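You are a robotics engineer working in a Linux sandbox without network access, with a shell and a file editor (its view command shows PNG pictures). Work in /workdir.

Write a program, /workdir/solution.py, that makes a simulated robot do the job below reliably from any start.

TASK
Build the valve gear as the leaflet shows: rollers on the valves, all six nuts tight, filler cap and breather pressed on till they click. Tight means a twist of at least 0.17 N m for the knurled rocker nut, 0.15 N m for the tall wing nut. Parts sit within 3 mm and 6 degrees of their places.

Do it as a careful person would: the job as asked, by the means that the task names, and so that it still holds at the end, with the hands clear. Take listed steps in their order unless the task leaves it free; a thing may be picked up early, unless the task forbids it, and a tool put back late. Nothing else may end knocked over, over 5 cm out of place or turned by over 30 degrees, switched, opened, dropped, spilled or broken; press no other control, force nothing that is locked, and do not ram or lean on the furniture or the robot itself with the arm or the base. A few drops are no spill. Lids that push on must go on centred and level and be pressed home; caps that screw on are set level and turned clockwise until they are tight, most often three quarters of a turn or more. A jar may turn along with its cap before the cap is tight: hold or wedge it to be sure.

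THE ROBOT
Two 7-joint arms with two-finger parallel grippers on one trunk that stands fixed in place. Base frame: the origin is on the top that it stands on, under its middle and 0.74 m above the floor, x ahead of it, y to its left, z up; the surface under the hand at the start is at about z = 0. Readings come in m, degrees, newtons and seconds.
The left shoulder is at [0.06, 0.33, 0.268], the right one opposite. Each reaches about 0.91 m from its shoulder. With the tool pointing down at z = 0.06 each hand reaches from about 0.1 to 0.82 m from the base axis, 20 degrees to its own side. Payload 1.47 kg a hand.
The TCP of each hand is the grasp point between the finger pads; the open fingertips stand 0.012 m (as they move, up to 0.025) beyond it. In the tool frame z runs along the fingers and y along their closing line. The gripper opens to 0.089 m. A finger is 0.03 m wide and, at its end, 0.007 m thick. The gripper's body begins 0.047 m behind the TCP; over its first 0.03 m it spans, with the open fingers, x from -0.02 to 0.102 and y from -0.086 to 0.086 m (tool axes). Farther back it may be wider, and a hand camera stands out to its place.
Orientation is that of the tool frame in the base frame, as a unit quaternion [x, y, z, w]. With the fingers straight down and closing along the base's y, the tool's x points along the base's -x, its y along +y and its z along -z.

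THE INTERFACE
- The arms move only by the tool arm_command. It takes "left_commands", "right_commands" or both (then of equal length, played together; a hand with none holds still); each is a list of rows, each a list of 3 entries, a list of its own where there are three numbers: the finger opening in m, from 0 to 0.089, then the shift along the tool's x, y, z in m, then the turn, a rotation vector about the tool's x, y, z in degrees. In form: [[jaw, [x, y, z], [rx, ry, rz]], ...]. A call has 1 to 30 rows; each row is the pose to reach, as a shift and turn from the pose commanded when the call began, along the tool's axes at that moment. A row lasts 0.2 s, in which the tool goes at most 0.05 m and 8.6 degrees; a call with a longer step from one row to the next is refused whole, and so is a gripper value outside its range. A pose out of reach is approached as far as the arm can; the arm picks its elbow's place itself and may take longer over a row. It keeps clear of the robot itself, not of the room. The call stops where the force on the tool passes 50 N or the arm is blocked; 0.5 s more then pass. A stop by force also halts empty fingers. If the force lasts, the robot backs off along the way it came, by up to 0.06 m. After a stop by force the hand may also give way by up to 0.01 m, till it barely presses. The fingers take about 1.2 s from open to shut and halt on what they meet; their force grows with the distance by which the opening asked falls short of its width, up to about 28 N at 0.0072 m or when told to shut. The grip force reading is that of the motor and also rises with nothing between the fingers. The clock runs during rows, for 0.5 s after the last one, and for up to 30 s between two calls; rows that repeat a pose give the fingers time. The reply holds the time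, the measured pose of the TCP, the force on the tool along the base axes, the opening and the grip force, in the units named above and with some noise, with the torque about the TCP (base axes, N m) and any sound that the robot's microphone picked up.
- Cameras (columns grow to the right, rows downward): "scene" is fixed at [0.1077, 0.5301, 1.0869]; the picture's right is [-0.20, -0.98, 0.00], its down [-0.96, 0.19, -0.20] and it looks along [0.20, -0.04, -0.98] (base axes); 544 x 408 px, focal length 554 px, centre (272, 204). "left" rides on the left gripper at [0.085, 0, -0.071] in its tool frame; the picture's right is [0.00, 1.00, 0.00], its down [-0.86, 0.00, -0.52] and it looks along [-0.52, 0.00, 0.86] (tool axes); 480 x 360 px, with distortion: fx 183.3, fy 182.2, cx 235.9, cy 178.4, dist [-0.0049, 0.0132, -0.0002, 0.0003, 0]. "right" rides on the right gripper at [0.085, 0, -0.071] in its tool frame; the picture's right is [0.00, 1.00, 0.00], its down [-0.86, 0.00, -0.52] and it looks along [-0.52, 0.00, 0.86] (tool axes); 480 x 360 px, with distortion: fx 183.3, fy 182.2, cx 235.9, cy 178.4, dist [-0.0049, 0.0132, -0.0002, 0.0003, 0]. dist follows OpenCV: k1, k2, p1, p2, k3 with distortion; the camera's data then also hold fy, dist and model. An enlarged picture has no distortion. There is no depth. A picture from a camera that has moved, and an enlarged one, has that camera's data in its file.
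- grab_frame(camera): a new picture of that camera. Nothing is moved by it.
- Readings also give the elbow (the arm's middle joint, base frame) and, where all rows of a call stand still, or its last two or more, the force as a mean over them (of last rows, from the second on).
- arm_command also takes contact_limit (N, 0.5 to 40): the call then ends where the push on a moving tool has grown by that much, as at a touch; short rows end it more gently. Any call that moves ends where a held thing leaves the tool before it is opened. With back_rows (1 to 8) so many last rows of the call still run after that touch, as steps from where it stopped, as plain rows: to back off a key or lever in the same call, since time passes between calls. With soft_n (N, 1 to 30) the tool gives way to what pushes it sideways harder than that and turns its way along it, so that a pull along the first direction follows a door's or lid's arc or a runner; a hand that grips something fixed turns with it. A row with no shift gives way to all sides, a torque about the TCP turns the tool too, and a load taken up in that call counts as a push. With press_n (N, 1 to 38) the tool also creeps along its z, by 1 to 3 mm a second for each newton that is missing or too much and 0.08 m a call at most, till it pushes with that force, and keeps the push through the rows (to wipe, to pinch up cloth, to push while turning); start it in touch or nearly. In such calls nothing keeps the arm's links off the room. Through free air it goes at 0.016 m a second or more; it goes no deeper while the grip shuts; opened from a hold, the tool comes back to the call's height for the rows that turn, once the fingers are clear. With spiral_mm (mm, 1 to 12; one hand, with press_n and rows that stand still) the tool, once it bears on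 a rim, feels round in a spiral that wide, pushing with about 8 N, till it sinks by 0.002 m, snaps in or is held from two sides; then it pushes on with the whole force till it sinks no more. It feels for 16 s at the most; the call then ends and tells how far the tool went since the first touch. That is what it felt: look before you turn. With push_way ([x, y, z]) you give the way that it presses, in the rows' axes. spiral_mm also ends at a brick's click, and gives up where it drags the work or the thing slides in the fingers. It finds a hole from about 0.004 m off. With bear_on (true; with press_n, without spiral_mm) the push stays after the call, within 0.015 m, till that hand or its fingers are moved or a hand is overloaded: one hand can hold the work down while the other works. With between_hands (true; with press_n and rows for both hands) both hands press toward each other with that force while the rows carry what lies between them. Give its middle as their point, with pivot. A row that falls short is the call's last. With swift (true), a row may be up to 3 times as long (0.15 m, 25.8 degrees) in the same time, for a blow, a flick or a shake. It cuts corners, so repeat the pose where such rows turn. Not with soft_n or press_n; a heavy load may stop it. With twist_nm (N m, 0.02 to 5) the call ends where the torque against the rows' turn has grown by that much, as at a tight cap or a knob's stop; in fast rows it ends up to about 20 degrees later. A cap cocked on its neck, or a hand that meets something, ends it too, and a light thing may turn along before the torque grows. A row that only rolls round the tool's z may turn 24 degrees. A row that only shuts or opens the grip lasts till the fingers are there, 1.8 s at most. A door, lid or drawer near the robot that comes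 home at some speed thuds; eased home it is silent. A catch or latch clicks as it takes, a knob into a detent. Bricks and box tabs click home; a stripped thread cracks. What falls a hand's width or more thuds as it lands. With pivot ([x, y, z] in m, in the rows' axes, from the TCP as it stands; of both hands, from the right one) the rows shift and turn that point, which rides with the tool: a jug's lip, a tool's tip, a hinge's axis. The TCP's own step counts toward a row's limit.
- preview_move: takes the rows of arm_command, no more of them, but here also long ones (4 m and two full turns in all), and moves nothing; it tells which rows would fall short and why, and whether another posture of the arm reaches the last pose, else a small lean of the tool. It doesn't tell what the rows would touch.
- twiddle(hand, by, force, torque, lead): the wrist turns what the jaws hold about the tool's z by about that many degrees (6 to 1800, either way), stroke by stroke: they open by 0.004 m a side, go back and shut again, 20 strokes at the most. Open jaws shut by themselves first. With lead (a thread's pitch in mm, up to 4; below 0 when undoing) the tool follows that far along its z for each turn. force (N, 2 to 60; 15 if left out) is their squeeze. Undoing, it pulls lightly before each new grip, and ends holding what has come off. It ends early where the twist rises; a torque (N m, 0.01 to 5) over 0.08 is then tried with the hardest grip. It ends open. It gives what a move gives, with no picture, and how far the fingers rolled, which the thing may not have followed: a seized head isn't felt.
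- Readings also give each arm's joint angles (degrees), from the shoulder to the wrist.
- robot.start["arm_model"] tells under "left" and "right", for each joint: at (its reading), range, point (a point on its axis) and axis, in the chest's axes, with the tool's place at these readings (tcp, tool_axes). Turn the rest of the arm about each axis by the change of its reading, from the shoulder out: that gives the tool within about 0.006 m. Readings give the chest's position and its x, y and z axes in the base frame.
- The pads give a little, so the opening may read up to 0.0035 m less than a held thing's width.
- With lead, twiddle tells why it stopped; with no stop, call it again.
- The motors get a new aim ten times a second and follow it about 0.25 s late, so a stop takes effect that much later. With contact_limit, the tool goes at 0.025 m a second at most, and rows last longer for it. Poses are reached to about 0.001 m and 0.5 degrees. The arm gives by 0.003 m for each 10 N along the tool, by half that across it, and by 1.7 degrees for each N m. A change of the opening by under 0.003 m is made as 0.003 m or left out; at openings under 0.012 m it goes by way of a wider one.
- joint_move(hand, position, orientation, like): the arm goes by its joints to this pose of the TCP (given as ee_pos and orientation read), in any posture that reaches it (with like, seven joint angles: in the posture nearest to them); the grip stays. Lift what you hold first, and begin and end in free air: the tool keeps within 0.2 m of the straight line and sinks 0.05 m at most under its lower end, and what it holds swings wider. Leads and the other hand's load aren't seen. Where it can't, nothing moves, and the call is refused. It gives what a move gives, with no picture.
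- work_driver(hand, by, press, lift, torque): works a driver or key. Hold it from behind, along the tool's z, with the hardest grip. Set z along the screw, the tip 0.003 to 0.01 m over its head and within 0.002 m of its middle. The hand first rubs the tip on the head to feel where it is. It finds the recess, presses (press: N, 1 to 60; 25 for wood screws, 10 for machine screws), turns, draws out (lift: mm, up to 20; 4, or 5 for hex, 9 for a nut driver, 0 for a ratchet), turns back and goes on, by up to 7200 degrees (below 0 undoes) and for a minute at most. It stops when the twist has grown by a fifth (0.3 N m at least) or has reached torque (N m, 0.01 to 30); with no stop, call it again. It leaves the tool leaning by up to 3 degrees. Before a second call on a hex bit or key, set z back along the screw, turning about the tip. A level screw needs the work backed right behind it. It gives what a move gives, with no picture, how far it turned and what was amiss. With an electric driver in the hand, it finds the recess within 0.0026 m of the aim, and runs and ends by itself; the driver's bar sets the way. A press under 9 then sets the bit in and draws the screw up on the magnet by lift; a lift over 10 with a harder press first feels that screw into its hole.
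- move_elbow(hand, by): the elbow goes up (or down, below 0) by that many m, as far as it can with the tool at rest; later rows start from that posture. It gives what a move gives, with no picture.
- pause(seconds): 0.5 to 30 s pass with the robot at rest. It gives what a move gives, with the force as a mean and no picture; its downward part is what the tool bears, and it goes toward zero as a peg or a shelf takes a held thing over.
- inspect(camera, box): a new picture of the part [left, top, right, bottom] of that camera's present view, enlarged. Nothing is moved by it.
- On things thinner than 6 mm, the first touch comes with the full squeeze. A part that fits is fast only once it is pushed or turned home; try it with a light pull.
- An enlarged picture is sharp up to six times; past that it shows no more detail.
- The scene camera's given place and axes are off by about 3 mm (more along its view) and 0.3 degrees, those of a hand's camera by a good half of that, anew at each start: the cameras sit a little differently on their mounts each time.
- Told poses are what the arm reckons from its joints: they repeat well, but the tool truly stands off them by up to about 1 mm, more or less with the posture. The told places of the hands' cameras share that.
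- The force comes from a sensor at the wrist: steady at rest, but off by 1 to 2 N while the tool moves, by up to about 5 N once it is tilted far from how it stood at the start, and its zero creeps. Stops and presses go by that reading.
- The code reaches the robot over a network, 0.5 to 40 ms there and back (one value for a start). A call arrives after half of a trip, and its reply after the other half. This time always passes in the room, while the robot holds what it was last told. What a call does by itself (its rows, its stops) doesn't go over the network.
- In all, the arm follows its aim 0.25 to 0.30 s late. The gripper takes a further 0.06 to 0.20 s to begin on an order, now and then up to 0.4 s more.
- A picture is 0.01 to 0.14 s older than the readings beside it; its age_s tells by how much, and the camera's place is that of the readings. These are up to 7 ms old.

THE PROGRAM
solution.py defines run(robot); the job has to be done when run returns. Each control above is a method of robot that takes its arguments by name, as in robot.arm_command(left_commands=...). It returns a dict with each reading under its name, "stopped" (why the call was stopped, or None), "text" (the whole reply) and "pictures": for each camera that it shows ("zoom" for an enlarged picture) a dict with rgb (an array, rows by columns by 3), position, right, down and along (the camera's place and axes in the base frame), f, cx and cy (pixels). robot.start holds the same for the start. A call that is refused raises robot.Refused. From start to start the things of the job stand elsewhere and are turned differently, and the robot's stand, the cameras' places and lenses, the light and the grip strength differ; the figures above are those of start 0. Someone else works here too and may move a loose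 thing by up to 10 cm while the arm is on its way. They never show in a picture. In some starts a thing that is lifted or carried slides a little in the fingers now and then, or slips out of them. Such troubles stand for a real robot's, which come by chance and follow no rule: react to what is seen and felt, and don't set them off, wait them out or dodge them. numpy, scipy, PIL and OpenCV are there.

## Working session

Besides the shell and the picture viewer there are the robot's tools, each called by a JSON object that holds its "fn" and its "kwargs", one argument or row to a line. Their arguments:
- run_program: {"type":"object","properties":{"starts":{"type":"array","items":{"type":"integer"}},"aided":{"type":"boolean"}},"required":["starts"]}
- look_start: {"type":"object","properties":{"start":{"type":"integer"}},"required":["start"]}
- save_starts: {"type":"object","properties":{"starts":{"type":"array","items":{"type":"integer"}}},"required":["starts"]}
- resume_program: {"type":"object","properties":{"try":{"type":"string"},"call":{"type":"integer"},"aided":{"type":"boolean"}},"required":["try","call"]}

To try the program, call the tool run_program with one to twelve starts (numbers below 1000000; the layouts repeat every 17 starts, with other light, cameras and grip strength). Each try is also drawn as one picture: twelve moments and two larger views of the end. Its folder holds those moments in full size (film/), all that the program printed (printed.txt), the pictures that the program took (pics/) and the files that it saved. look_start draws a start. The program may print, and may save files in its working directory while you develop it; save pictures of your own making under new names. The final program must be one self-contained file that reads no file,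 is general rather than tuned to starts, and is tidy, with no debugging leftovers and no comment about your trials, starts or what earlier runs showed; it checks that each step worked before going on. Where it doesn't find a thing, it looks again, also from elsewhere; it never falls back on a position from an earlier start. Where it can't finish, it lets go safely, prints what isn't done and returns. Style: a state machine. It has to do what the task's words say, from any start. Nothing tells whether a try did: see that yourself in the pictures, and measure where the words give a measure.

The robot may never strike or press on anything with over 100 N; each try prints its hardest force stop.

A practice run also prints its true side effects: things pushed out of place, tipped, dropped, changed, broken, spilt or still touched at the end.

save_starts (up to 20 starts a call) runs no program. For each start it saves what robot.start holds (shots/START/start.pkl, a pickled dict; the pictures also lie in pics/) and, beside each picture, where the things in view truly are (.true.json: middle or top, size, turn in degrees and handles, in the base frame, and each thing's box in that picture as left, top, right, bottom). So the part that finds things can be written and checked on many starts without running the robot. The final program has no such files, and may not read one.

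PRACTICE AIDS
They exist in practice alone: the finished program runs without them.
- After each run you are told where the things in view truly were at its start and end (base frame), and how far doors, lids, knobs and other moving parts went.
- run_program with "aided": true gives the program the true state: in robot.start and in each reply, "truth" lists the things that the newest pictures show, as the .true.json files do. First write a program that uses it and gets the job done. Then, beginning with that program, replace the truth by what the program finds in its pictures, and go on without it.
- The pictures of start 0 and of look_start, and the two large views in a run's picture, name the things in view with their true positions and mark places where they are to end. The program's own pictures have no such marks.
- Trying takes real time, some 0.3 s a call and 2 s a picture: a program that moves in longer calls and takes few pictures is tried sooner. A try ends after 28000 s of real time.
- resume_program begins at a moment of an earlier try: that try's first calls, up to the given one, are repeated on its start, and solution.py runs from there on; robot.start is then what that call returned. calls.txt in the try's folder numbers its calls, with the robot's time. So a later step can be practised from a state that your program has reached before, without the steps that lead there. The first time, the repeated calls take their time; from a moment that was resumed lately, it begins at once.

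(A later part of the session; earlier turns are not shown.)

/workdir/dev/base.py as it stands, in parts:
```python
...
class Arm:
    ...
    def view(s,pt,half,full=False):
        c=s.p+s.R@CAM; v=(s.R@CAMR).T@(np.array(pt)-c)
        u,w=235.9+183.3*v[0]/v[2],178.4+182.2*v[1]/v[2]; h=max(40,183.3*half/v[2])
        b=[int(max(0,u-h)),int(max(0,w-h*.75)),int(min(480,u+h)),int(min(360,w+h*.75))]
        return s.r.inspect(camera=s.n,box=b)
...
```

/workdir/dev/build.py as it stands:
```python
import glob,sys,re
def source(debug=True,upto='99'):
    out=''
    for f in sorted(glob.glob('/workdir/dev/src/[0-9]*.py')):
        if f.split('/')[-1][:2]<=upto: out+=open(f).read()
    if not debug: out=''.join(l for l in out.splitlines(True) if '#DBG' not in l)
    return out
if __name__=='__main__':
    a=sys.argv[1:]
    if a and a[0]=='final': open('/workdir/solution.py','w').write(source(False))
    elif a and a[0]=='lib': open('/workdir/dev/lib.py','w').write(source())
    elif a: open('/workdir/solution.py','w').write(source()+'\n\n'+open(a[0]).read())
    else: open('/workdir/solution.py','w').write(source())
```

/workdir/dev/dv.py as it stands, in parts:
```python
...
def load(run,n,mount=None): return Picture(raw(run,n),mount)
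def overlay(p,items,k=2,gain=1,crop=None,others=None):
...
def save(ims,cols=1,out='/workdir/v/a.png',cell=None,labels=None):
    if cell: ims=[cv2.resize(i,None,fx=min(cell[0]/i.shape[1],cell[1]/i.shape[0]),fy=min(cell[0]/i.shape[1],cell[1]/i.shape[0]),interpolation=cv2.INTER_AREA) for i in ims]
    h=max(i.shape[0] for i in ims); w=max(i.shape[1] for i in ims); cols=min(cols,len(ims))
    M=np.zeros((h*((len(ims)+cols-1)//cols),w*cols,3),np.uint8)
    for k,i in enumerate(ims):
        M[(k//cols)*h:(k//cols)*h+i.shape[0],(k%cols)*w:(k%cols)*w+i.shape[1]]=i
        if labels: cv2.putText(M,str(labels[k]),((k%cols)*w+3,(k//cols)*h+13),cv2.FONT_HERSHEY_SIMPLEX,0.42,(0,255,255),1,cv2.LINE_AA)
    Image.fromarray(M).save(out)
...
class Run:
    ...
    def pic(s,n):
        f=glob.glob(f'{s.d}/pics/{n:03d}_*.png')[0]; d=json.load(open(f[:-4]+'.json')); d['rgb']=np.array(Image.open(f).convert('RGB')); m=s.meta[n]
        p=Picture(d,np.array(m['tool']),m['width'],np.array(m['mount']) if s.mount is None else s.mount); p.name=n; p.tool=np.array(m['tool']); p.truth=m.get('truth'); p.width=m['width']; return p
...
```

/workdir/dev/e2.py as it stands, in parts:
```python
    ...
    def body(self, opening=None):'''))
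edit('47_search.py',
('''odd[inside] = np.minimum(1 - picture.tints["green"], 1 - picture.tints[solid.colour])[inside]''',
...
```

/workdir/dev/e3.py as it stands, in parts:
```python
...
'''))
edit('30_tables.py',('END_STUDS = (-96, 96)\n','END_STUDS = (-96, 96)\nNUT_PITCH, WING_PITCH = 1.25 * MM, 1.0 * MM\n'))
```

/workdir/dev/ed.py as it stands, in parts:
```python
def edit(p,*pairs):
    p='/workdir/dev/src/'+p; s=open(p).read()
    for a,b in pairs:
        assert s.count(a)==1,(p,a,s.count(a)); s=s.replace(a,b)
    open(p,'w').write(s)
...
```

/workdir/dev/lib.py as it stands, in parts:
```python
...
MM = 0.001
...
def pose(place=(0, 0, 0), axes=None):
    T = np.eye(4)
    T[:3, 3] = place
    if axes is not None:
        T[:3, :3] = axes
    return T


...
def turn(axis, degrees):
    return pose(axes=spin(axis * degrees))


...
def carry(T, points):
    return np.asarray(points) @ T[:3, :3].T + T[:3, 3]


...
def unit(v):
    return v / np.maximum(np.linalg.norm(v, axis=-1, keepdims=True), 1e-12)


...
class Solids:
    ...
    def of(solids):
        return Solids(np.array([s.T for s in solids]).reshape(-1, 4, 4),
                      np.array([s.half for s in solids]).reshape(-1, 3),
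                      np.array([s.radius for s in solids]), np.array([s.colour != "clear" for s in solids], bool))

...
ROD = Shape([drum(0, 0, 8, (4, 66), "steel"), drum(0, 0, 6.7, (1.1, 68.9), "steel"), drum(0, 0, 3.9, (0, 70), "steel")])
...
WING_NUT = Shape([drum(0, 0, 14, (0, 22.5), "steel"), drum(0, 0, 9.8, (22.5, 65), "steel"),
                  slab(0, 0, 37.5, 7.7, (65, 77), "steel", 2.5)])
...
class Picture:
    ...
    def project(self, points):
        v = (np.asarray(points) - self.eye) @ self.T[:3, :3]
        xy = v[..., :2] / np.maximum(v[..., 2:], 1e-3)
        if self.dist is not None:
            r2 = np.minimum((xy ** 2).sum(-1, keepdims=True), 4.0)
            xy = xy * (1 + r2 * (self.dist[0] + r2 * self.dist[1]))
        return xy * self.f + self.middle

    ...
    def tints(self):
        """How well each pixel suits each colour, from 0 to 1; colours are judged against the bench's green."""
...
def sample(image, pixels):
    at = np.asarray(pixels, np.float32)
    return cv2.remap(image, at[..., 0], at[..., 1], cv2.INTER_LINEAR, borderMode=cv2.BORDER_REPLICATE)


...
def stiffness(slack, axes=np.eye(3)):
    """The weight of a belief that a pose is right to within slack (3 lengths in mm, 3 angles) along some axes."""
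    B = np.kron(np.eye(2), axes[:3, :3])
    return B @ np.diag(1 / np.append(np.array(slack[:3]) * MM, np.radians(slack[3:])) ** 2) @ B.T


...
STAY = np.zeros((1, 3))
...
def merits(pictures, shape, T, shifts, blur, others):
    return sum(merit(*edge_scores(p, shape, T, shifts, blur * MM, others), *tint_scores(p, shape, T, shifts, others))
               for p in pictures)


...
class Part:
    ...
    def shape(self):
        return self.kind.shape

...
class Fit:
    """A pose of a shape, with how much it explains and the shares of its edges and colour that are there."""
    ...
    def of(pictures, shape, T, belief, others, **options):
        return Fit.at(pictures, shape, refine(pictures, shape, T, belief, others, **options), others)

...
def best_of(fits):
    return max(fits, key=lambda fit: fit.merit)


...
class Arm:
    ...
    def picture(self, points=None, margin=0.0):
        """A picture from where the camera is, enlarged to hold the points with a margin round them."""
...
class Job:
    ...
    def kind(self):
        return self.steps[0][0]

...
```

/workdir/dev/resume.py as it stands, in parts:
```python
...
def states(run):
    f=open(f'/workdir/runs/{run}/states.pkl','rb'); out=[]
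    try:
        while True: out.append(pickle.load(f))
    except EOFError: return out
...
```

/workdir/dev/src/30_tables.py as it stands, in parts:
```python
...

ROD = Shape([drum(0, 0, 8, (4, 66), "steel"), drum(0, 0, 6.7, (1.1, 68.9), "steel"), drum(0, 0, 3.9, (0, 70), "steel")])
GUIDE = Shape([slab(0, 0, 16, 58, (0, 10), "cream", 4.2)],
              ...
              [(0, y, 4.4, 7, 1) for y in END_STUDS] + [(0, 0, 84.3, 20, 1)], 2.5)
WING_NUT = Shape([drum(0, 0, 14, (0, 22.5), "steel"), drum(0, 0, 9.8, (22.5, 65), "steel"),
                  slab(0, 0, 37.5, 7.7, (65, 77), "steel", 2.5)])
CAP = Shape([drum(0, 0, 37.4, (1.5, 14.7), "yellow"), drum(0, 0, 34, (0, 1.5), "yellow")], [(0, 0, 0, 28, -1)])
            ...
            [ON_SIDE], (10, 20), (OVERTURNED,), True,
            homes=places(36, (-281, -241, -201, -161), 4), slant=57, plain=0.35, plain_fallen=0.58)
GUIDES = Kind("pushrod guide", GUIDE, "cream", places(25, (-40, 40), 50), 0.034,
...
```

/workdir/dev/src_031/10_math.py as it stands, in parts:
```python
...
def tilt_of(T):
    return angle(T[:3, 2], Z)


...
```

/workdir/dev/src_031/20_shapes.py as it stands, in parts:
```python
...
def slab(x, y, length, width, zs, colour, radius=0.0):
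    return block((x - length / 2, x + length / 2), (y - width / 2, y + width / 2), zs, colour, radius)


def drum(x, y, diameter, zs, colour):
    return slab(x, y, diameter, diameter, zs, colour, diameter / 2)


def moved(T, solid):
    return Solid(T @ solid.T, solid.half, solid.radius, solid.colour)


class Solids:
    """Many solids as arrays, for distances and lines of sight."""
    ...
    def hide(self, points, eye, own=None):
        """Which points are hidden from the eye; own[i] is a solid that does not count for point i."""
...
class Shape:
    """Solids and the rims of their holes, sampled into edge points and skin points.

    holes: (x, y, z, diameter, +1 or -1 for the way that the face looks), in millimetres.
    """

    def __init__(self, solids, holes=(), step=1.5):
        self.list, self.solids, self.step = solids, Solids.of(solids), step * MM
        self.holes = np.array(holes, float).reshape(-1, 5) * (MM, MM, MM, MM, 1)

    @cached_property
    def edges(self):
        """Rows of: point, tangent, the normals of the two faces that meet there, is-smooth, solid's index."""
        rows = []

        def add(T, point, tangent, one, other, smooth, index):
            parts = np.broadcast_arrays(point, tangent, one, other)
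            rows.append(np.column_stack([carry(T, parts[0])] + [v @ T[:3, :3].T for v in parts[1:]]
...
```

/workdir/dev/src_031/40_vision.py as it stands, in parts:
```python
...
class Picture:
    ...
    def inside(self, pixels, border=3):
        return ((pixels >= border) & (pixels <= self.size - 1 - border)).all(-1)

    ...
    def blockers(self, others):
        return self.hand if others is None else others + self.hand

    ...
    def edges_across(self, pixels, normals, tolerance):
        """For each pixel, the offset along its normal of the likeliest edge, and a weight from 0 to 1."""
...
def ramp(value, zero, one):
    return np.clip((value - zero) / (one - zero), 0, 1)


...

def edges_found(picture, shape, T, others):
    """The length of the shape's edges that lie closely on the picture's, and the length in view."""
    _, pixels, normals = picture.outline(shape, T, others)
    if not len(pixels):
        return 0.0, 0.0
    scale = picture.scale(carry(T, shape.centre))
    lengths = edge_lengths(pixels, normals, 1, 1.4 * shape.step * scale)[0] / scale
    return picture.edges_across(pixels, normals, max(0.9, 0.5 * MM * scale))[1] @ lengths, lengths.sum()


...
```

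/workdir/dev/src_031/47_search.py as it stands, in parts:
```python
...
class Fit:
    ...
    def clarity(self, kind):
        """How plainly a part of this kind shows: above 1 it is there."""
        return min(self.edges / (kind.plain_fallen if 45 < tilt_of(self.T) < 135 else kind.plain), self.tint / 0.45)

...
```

View /workdir/v/a.png

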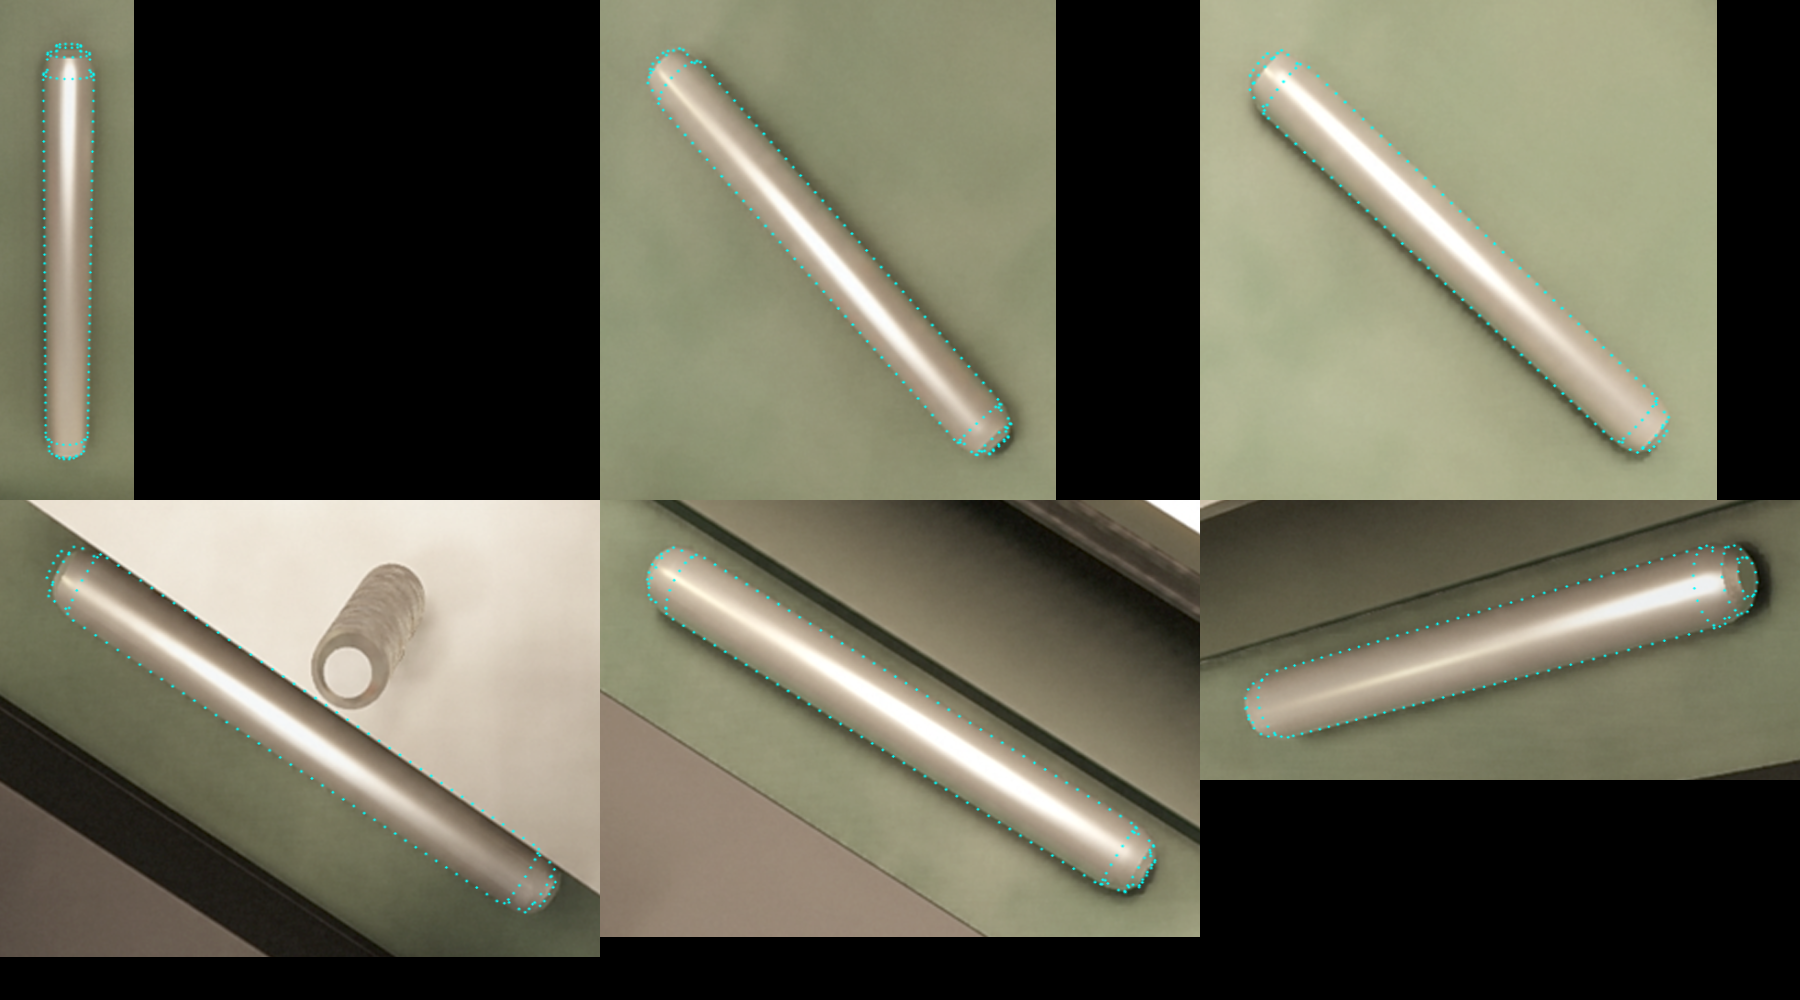

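```bash
cd /workdir; cat > /tmp/g1.py <<'E'
from dv import *
import re
def say(*a): pass
out=[]
for d in sorted(glob.glob('runs/0[23]*_start*')):
    name=d.split('/')[-1]
    if not os.path.exists(d+'/pictures.txt') or not os.path.exists(d+'/states.pkl'): continue
    try: r=Run(name)
    except Exception as e: continue
    L=r.log
    for i,l in enumerate(L):
        m=re.match(r'\s+(examined pushrod|recognised) \[([\d, ]+)\] (\d+ pushrod )?<\(([^)]*)\) yaw (\S+) tilt ([\d.]+)v? m(\S+) e(\S+) t(\S+)>',l)
        if not m or (m[1]=='recognised' and not m[3]): continue
        if float(m[6])<45: continue
        out.append((name,eval('['+m[2]+']'),np.array(eval(m[4]))*MM,float(m[8]),float(m[9])))
print(len(out)); import collections; print(collections.Counter(o[0] for o in out))
pickle.dump(out,open('/tmp/rodlist.pkl','wb'))
E
./py /tmp/g1.py
```

```text
533
Counter({'032_start94': 90, '032_start85': 75, '032_start87': 53, '032_start91': 42, '032_start100': 41, '032_start97': 37, '032_start89': 32, '032_start106': 28, '031_start106': 23, '025_start78': 21, '024_start55': 15, '024_start56': 15, '024_start66': 15, '025_start84': 15, '024_start52': 14, '025_start70': 7, '025_start73': 6, '025_start72': 2, '031_start107': 2})
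```

```bash
cd /workdir; cat > /tmp/g2.py <<'E'
from dv import *
def say(*a): pass
L=pickle.load(open('/tmp/rodlist.pkl','rb')); runs={}; out=[]
for name,ns,o,e,t in L[int(sys.argv[1])::2]:
    r=runs.setdefault(name,Run(name)) if name not in runs else runs[name]
    try: ps=[r.pic(n) for n in ns]
    except Exception as x: continue
    c=[]
    for yaw in range(0,360,3):
        for tl in (0,-8,8,-16,16):
            T=pose(o)@turn(Z,yaw)@turn(X,90+tl)
            c.append((merits(ps,ROD,T,STAY,1.2,None)[0],T)) if (tl==0 or yaw%9==0) else None
    c.sort(key=lambda x:-x[0])
    f=best_of([Fit.of(ps,ROD,T,stiffness((3,3,3,6,6,6)),None) for _,T in c[:2]])
    out.append((name,ns,f.T,f.edges,f.tint,e))
pickle.dump(out,open(f'/tmp/rodfits{sys.argv[1]}.pkl','wb'))
E
(timeout 560 ./py /tmp/g2.py 0 & timeout 560 ./py /tmp/g2.py 1; wait); ls -la /tmp/rodfits*
```

```text
-rw-r--r-- 1 agent agent 60032 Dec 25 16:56 /tmp/rodfits0.pkl
-rw-r--r-- 1 agent agent 59799 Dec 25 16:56 /tmp/rodfits1.pkl
```

```bash
cd /workdir; cat > /tmp/g3.py <<'E'
from dv import *
def say(*a): pass
F=sum((pickle.load(open(f'/tmp/rodfits{i}.pkl','rb')) for i in (0,1)),[]); runs={}
def gleam(p,T):
    axis=carry(T,np.outer(np.arange(8,63,2),Z)*MM)
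    across=unit(np.cross(T[:3,2],axis[14]-p.eye))
    px=p.project(axis[:,None]+np.outer(np.linspace(-3,3,9),across)*MM)
    v=sample(p.tones,px).mean(2)
    prof=np.median(v,0)
    per=v[:,1:-1].max(1)-v[:,[0,-1]].max(1)
    return prof[1:-1].max()-max(prof[0],prof[-1]), np.median(per)
rows=[]
for name,ns,T,e,t,e0 in F:
    if name not in runs: runs[name]=Run(name)
    ps=[runs[name].pic(n) for n in ns]
    g=np.array([gleam(p,T) for p in ps])
    rows.append((g[:,0].mean(),g[:,1].mean(),g[:,0].min(),e,t,name,ns,T))
pickle.dump(rows,open('/tmp/rodrows.pkl','wb'))
a=np.array([r[:5] for r in rows])
for lo,hi in ((-9,0),(0,.02),(.02,.05),(.05,.08),(.08,.12),(.12,.16),(.16,.2),(.2,.3),(.3,9)):
    s=a[(a[:,1]>=lo)&(a[:,1]<hi)]
    print(lo,hi,len(s),np.histogram(s[:,3],np.arange(0.1,0.85,0.1))[0])
sel=[r for r in rows if 0.02<r[1]<0.25 and r[3]>0.3]
sel.sort(key=lambda r:r[1]); print(len(sel))
sel=sel[::max(1,len(sel)//40)][:48]
save([overlay(runs[r[5]].pic(r[6][0]),[(ROD,r[7])],1,1.4,15) for r in sel],8,cell=(230,200),labels=[f'{r[1]:.2f} e{r[3]:.2f} n{len(r[6])} {r[5][-3:]}' for r in sel])
E
./py /tmp/g3.py
```

```text
-9 0 84 [10  4 45 14 10  0  0]
0 0.02 98 [ 5  6 65 15  3  1  0]
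0.02 0.05 6 [0 0 0 3 3 0 0]
0.05 0.08 3 [0 1 1 0 1 0 0]
0.08 0.12 1 [0 0 0 0 1 0 0]
0.12 0.16 3 [0 0 0 0 1 2 0]
0.16 0.2 4 [0 0 1 0 1 2 0]
0.2 0.3 9 [0 0 0 0 3 6 0]
0.3 9 325 [  0   0   2  17  91 191  24]
21
```

View /workdir/v/a.png

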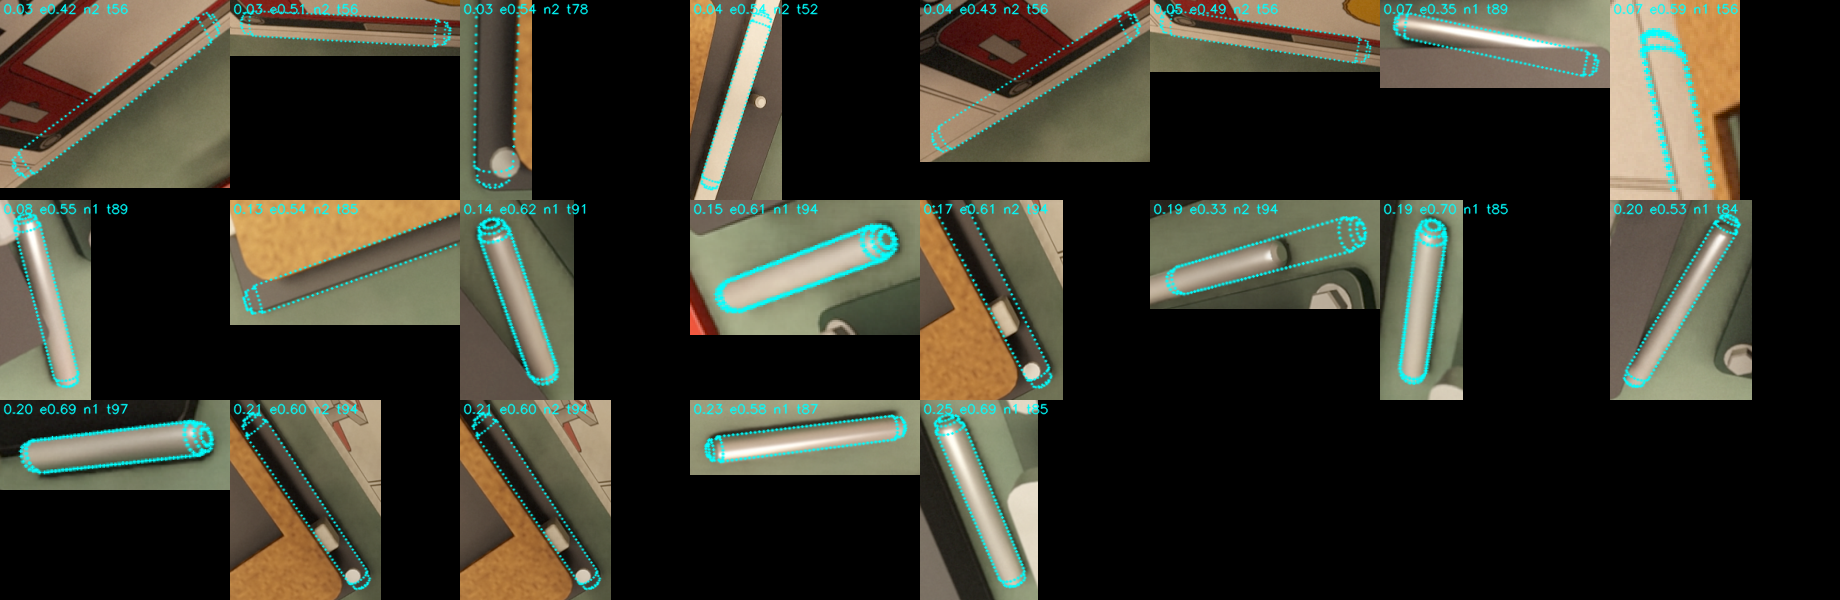

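```bash
cd /workdir; cat > /tmp/g4.py <<'E'
from dv import *
import re
def say(*a): pass
def sheen(p,shaft,T,others=None):
    frame=T@shaft.T
    axis=carry(frame,np.outer(np.linspace(-0.9,0.9,25),Z)*shaft.half[2])
    across=0.75*shaft.radius*unit(np.cross(frame[:3,2],frame[:3,3]-p.eye))
    px=p.project(axis[:,None]+np.outer(np.linspace(-1,1,9),across))
    v=sample(p.tones,px).mean(2)
    streak=(v-v[:,[0,-1]].max(1,keepdims=True))*sample(p.tints['cream'],px)
    return np.median(streak.max(1))
rows=pickle.load(open('/tmp/rodrows.pkl','rb')); runs={}
def R(n):
    if n not in runs: runs[n]=Run(n)
    return runs[n]
new=[(np.mean([sheen(R(r[5]).pic(n),ROD.list[0],r[7]) for n in r[6]]),)+r for r in rows]
a=np.array([r[:6] for r in new])
for lo,hi in ((-9,.02),(.02,.05),(.05,.08),(.08,.12),(.12,.16),(.16,.2),(.2,.3),(.3,9)):
    s=a[(a[:,0]>=lo)&(a[:,0]<hi)]
    print(lo,hi,len(s),np.histogram(s[:,4],np.arange(0.1,0.85,0.1))[0])
sel=sorted([r for r in new if 0.025<r[0]<0.2 and r[4]>0.3],key=lambda r:r[0])[:24]
ims=[overlay(R(r[6]).pic(r[7][0]),[(ROD,r[8])],1,1.4,15) for r in sel]; labs=[f'{r[0]:.2f} e{r[4]:.2f} n{len(r[7])} {r[6][-3:]}' for r in sel]
W=[]
for d in sorted(glob.glob('runs/0[23]*_start*')):
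    name=d.split('/')[-1]
    if not os.path.exists(d+'/pictures.txt') or not os.path.exists(d+'/states.pkl'): continue
    for l in open(d+'/log.txt'):
        m=re.match(r'\s+(examined wing nut|recognised) \[([\d, ]+)\] (\d+ wing nut )?<\(([^)]*)\) yaw (\S+) tilt ([\d.]+)v? m(\S+) e(\S+) t(\S+)>',l)
        if not m or (m[1]=='recognised' and not m[3]) or float(m[6])<45: continue
        W.append((name,eval('['+m[2]+']'),np.array(eval(m[4]))*MM,float(m[8])))
print(len(W)); out=[]
for name,ns,o,e in W[::max(1,len(W)//60)]:
    ps=[R(name).pic(n) for n in ns]
    c=sorted(((merits(ps,WING_NUT,T,STAY,1.2,None)[0],T) for yaw in range(0,360,4) for tl in (0,-6,6) for T in [pose(o)@turn(Z,yaw)@turn(X,90+tl)]),key=lambda x:-x[0])
    f=best_of([Fit.of(ps,WING_NUT,T,stiffness((3,3,3,6,6,6)),None) for _,T in c[:2]])
    out.append((np.mean([sheen(p,WING_NUT.list[1],f.T) for p in ps]),f.edges,e,ps[0],f.T))
out.sort(key=lambda o:o[0]); print([(round(float(o[0]),2),round(float(o[1]),2)) for o in out])
s=out[::max(1,len(out)//16)][:24]
save(ims+[overlay(o[3],[(WING_NUT,o[4])],1,1.4,15) for o in s],8,cell=(230,200),labels=labs+[f'W {o[0]:.2f} e{o[1]:.2f}' for o in s])
E
./py /tmp/g4.py
```

```text
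-9 0.02 186 [ 15  11 109  29  15   3   0]
0.02 0.05 5 [0 0 1 2 2 0 0]
0.05 0.08 3 [0 0 1 1 1 0 0]
0.08 0.12 1 [0 0 0 0 1 0 0]
0.12 0.16 3 [0 0 0 0 1 2 0]
0.16 0.2 3 [0 0 1 0 1 1 0]
0.2 0.3 10 [0 0 0 0 3 7 0]
0.3 9 322 [  0   0   2  17  90 189  24]
57
[(0.0, 0.17), (0.0, 0.29), (0.0, 0.12), (0.0, 0.27), (0.0, 0.13), (0.0, 0.3), (0.0, 0.29), (0.0, 0.18), (0.0, 0.37), (0.0, 0.35), (0.0, 0.16), (0.0, 0.08), (0.0, 0.33), (0.0, 0.32), (0.0, 0.44), (0.0, 0.25), (0.0, 0.2), (0.0, 0.1), (0.0, 0.2), (0.0, 0.3), (0.0, 0.11), (0.0, 0.3), (0.0, 0.11), (0.01, 0.26), (0.01, 0.33), (0.02, 0.27), (0.05, 0.19), (0.1, 0.18), (0.1, 0.64), (0.18, 0.69), (0.2, 0.32), (0.25, 0.71), (0.32, 0.51), (0.38, 0.65), (0.42, 0.57), (0.46, 0.69), (0.53, 0.59), (0.53, 0.59), (0.54, 0.72), (0.54, 0.59), (0.54, 0.59), (0.56, 0.56), (0.56, 0.34), (0.56, 0.68), (0.57, 0.62), (0.57, 0.62), (0.57, 0.62), (0.57, 0.62), (0.58, 0.61), (0.58, 0.61), (0.59, 0.57), (0.59, 0.57), (0.61, 0.65), (0.61, 0.64), (0.65, 0.66), (0.74, 0.67), (0.83, 0.51)]
```

View /workdir/v/a.png

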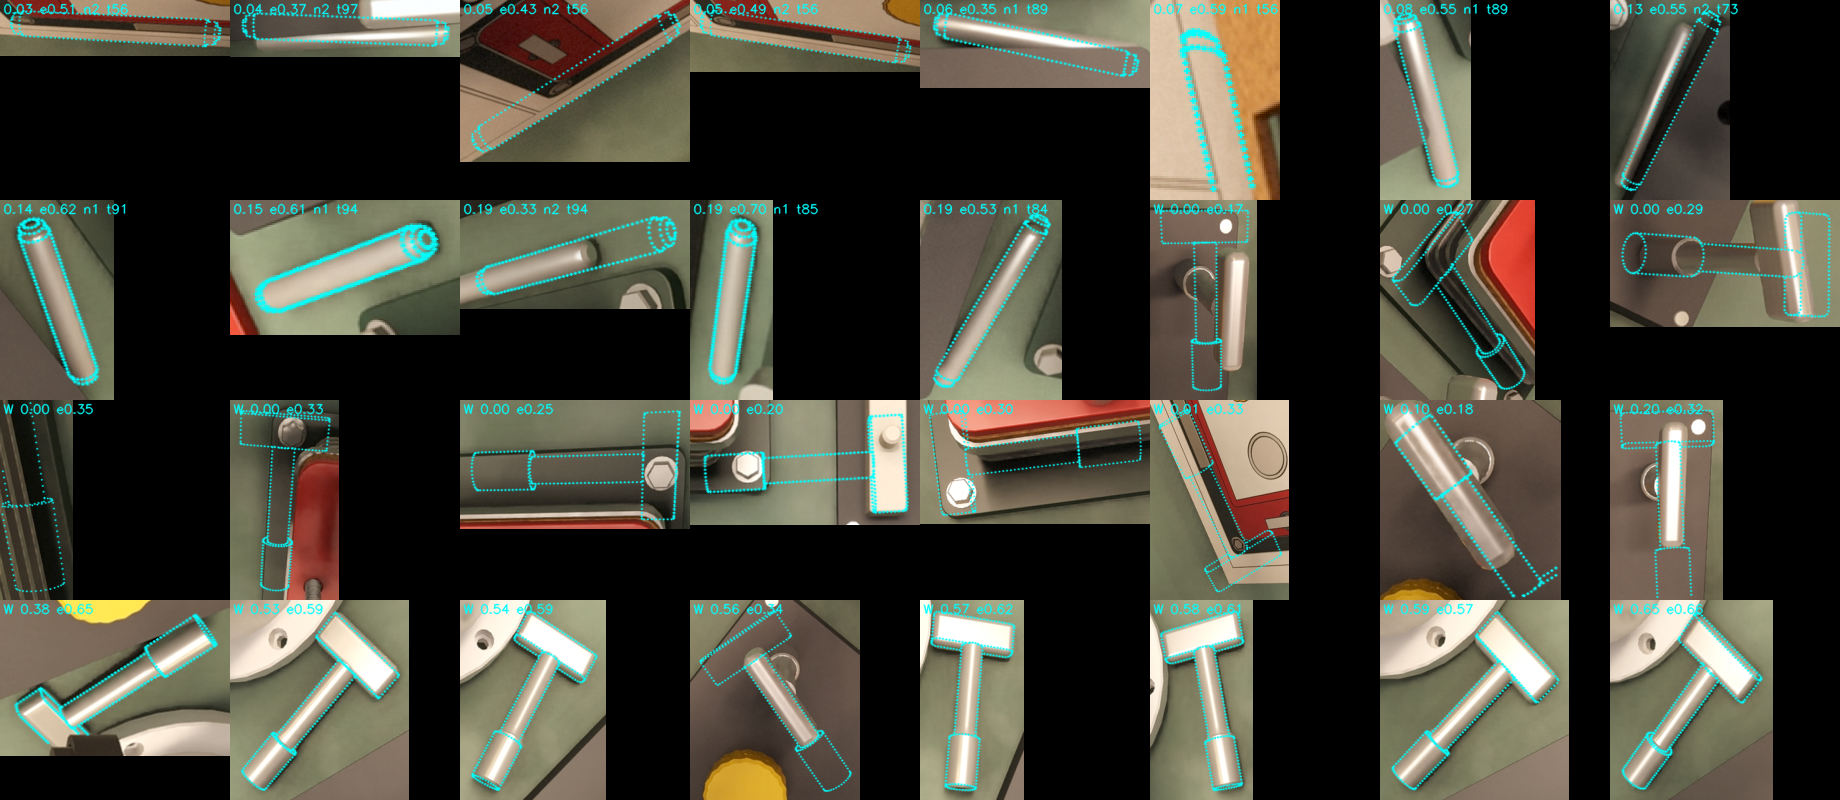

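```bash
cd /workdir; cat > /tmp/e.py <<'E'
from ed import *
edit('20_shapes.py',
('''    holes: (x, y, z, diameter, +1 or -1 for the way that the face looks), in millimetres.
    """

    def __init__(self, solids, holes=(), step=1.5):
        self.list, self.solids, self.step = solids, Solids.of(solids), step * MM
''','''    holes: (x, y, z, diameter, +1 or -1 for the way that the face looks), in millimetres.
    has_shaft: whether the first solid is a polished shaft.
    """

    def __init__(self, solids, holes=(), step=1.5, has_shaft=False):
        self.list, self.solids, self.step, self.has_shaft = solids, Solids.of(solids), step * MM, has_shaft
'''))
edit('30_tables.py',
('''drum(0, 0, 3.9, (0, 70), "steel")])''','''drum(0, 0, 3.9, (0, 70), "steel")],
            has_shaft=True)'''),
('''WING_NUT = Shape([drum(0, 0, 14, (0, 22.5), "steel"), drum(0, 0, 9.8, (22.5, 65), "steel"),
                  slab(0, 0, 37.5, 7.7, (65, 77), "steel", 2.5)])''','''WING_NUT = Shape([drum(0, 0, 9.8, (22.5, 65), "steel"), drum(0, 0, 14, (0, 22.5), "steel"),
                  slab(0, 0, 37.5, 7.7, (65, 77), "steel", 2.5)], has_shaft=True)'''),
('plain=0.35, plain_fallen=0.58','plain=0.35, plain_fallen=0.42'))
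edit('40_vision.py',
('''def edges_found(picture, shape, T, others):
    """The length of the shape's edges that lie closely on the picture's, and the length in view."""
''','''def sheen(picture, shaft, others):
    """From 0 to 1, how far a shaft shows the bright streak along its middle that flat things of its outline lack."""
    axis = carry(shaft.T, np.outer(np.linspace(-0.9, 0.9, 25), Z) * shaft.half[2])
    axis = axis[picture.inside(picture.project(axis)) & ~picture.blockers(others).hide(axis, picture.eye)]
    if not len(axis):
        return 0.0
    across = 0.75 * shaft.radius * unit(np.cross(shaft.T[:3, 2], axis[0] - picture.eye))
    pixels = picture.project(axis[:, None] + np.outer(np.linspace(-1, 1, 9), across))
    tones = sample(picture.tones, pixels).mean(2)
    streak = (tones - tones[:, [0, -1]].max(1, keepdims=True)) * sample(picture.tints["cream"], pixels)
    return ramp(np.median(streak.max(1)), 0, 0.125)


def edges_found(picture, shape, T, others):
    """The length of the shape's edges that lie closely on the picture's, and the length in view."""
'''),
('''    return picture.edges_across(pixels, normals, max(0.9, 0.5 * MM * scale))[1] @ lengths, lengths.sum()
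''','''    found = picture.edges_across(pixels, normals, max(0.9, 0.5 * MM * scale))[1] @ lengths
    if shape.has_shaft and is_fallen(T):
        found *= 0.5 + 0.5 * sheen(picture, moved(T, shape.list[0]), others)
    return found, lengths.sum()
'''))
edit('47_search.py',('(kind.plain_fallen if 45 < tilt_of(self.T) < 135 else kind.plain)','(kind.plain_fallen if is_fallen(self.T) else kind.plain)'))
E
cat dev/src/10_math.py | sed -n 20,100p; cd dev; PYTHONPATH=. python3 /tmp/e.py; cd ..;  f() { sed -n "$2,$3p" runs/032_start$1/log.txt | grep -v "^known\|  swing\|  true\|CHOOSE\|IDENTIFY\|  head <\|RECOVER" | cut -c1-190; }; grep -n "  plan " runs/032_start94/log.txt | cut -c1-190
```

```text
MM = 0.001
X, Y, Z = np.eye(3)


# ---------------------------------------------------------------- poses (4 x 4 matrices)

def pose(place=(0, 0, 0), axes=None):
    T = np.eye(4)
    T[:3, 3] = place
    if axes is not None:
        T[:3, :3] = axes
    return T


def spin(vector):
    """The rotation matrix of a rotation vector in degrees."""
    return Rotation.from_rotvec(vector, degrees=True).as_matrix()


def spin_of(axes):
    return Rotation.from_matrix(axes[:3, :3]).as_rotvec(degrees=True)


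def turn(axis, degrees):
    return pose(axes=spin(axis * degrees))


def shift(x=0.0, y=0.0, z=0.0):
    return pose((x, y, z))


def inverse(T):
    return pose(-T[:3, :3].T @ T[:3, 3], T[:3, :3].T)


def carry(T, points):
    return np.asarray(points) @ T[:3, :3].T + T[:3, 3]


def carry_all(poses, points):
    return points @ poses[:, :3, :3].transpose(0, 2, 1) + poses[:, None, :3, 3]


def columns(points):
    """Points as columns of x, y, z and 1."""
    return np.insert(points, 3, 1, axis=1).T.astype(np.float32)


def nudge(T, step, about):
    """T after a shift step[:3] and a turn step[3:] (radians) about a point."""
    R = Rotation.from_rotvec(step[3:]).as_matrix()
    return pose(about + step[:3] - R @ about, R) @ T


def unit(v):
    return v / np.maximum(np.linalg.norm(v, axis=-1, keepdims=True), 1e-12)


def span(a, b=0.0):
    return float(np.linalg.norm(np.subtract(a, b)))


def wrap(degrees):
    return (degrees + 180) % 360 - 180


def yaw_of(T):
    return float(np.degrees(np.arctan2(T[1, 0], T[0, 0])))


def angle(a, b):
    return float(np.degrees(np.arccos(np.clip(unit(a) @ unit(b), -1, 1))))


def tilt_of(T):
    return angle(T[:3, 2], Z)


def tool_down(yaw, pitch=0.0):
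    """The tool pointing down with its camera towards yaw; a positive pitch lifts the camera's side."""
    return turn(Z, yaw) @ turn(Y, -pitch) @ turn(X, 180)
41:  plan seat (278.1,258.4,82.1) yaw -41.4 tilt 11.1v G (2.3,-2.3,78.4) yaw -45.0 tilt 11.2v w 0.008 open 0.02 0.4 1.1
59:  plan seat (278.7,301.6,82.1) yaw -164.0 tilt 11.3v G (3.2,0.8,78.4) yaw -165.0 tilt 11.2v w 0.008 open 0.02 0.4 1.2
96:  plan seat (278.6,343.1,82.7) yaw -138.9 tilt 11.1v G (2.3,2.3,78.4) yaw -135.0 tilt 11.2v w 0.008 open 0.02 0.4 1.2
118:  plan seat (275.6,380.9,82.6) yaw -149.3 tilt 0.1v G (-0.0,0.0,78.8) yaw -150.0 tilt 0.0v w 0.008 open 0.02 0.0 0.6
188:  plan drag (271.8,418.6,33.4) yaw -0.0 tilt 8.6v [ 0.023 -0.006 -0.   ] grasp None 4.1
281:  plan move (382.3,327.6,93.2) yaw 69.3 tilt 0.2v G (0.0,0.0,92.8) yaw 60.0 tilt 0.0v w 0.027600000000000003 open 0.04 0.0 3.2
298:  plan move (326.2,491.0,27.4) yaw -18.1 tilt 0.1v G (0.5,-0.0,27.4) yaw -90.0 tilt 0.0v w 0.06 open 0.07200000000000001 1.1 4.5
312:  plan drag (275.0,419.1,34.4) yaw 180.0 tilt 8.0v [ 0.023 -0.006 -0.   ] grasp None 4.5
400:  plan drag (279.0,416.5,35.2) yaw 160.8 tilt 12.0v [ 0.03 -0.   -0.  ] grasp None 1.5
478:  plan move (356.4,727.7,35.7) yaw 89.9 tilt 0.2v G (42.9,0.0,23.8) yaw -90.0 tilt 0.0v w 0.008199999999999999 open 0.02 1.1 5.1
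493:  plan move (322.7,414.4,25.6) yaw -179.7 tilt 0.1v G (-21.5,-0.0,66.0) yaw 0.1 tilt 90.0 w 0.008 open 0.02 1.7 10.3
507:  plan move (396.2,562.6,25.6) yaw -179.7 tilt 0.2v G (-21.5,0.0,62.0) yaw 1.0 tilt 90.0 w 0.008 open 0.02 1.2 14.6
521:  plan move (396.0,563.0,25.6) yaw 179.9 tilt 0.1v G (-21.6,0.0,62.0) yaw 0.5 tilt 90.0 w 0.008 open 0.02 1.2 19.6
538:  plan move (396.6,562.8,25.6) yaw 179.6 tilt 0.3v G (-21.4,0.0,62.0) yaw 2.1 tilt 90.0 w 0.008 open 0.02 1.1 24.6
552:  plan move (396.6,563.6,25.6) yaw -179.6 tilt 0.1v G (-21.6,0.0,62.0) yaw 0.5 tilt 90.0 w 0.008 open 0.02 1.2 29.6
566:  plan move (396.1,563.4,25.6) yaw -179.4 tilt 0.1v G (-21.5,-0.0,62.0) yaw -2.2 tilt 90.0 w 0.008 open 0.02 1.2 34.6
581:  plan move (396.5,562.3,25.6) yaw 179.3 tilt 0.1v G (-21.5,0.0,62.0) yaw -2.7 tilt 90.0 w 0.008 open 0.02 1.2 39.5
595:  plan move (396.1,562.8,25.6) yaw -179.6 tilt 0.1v G (-21.5,0.0,62.0) yaw 0.2 tilt 90.0 w 0.008 open 0.02 1.2 44.5
609:  plan move (396.5,562.8,25.6) yaw 179.9 tilt 0.1v G (-21.5,0.0,62.0) yaw 0.1 tilt 90.0 w 0.008 open 0.02 1.2 49.5
623:  plan move (396.2,562.4,25.6) yaw 179.6 tilt 0.1v G (-21.6,0.0,62.0) yaw 1.6 tilt 90.0 w 0.008 open 0.02 1.2 54.5
637:  plan move (396.4,563.4,25.6) yaw -179.3 tilt 0.1v G (-21.5,0.0,62.0) yaw -1.7 tilt 90.0 w 0.008 open 0.02 1.2 59.5
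651:  plan move (396.3,563.4,25.6) yaw -179.7 tilt 0.3v G (-21.4,-0.0,62.0) yaw 0.6 tilt 90.0 w 0.008 open 0.02 1.1 64.5
665:  plan move (396.2,563.3,25.6) yaw 180.0 tilt 0.1v G (-21.6,0.0,62.0) yaw 0.5 tilt 90.0 w 0.008 open 0.02 1.2 69.6
679:  plan move (396.8,562.9,25.6) yaw 179.9 tilt 0.1v G (-21.6,0.0,62.0) yaw -0.2 tilt 90.0 w 0.008 open 0.02 1.2 74.6
693:  plan move (396.0,563.5,25.6) yaw 179.9 tilt 0.2v G (-21.5,0.0,62.0) yaw -0.2 tilt 90.0 w 0.008 open 0.02 1.1 79.6
707:  plan move (396.2,562.7,25.6) yaw 179.7 tilt 0.1v G (-21.3,0.0,62.0) yaw -0.4 tilt 90.0 w 0.008 open 0.02 1.0 84.5
721:  plan move (396.5,563.0,25.6) yaw 179.7 tilt 0.2v G (-21.5,0.0,62.0) yaw -1.0 tilt 90.0 w 0.008 open 0.02 1.1 89.5
```

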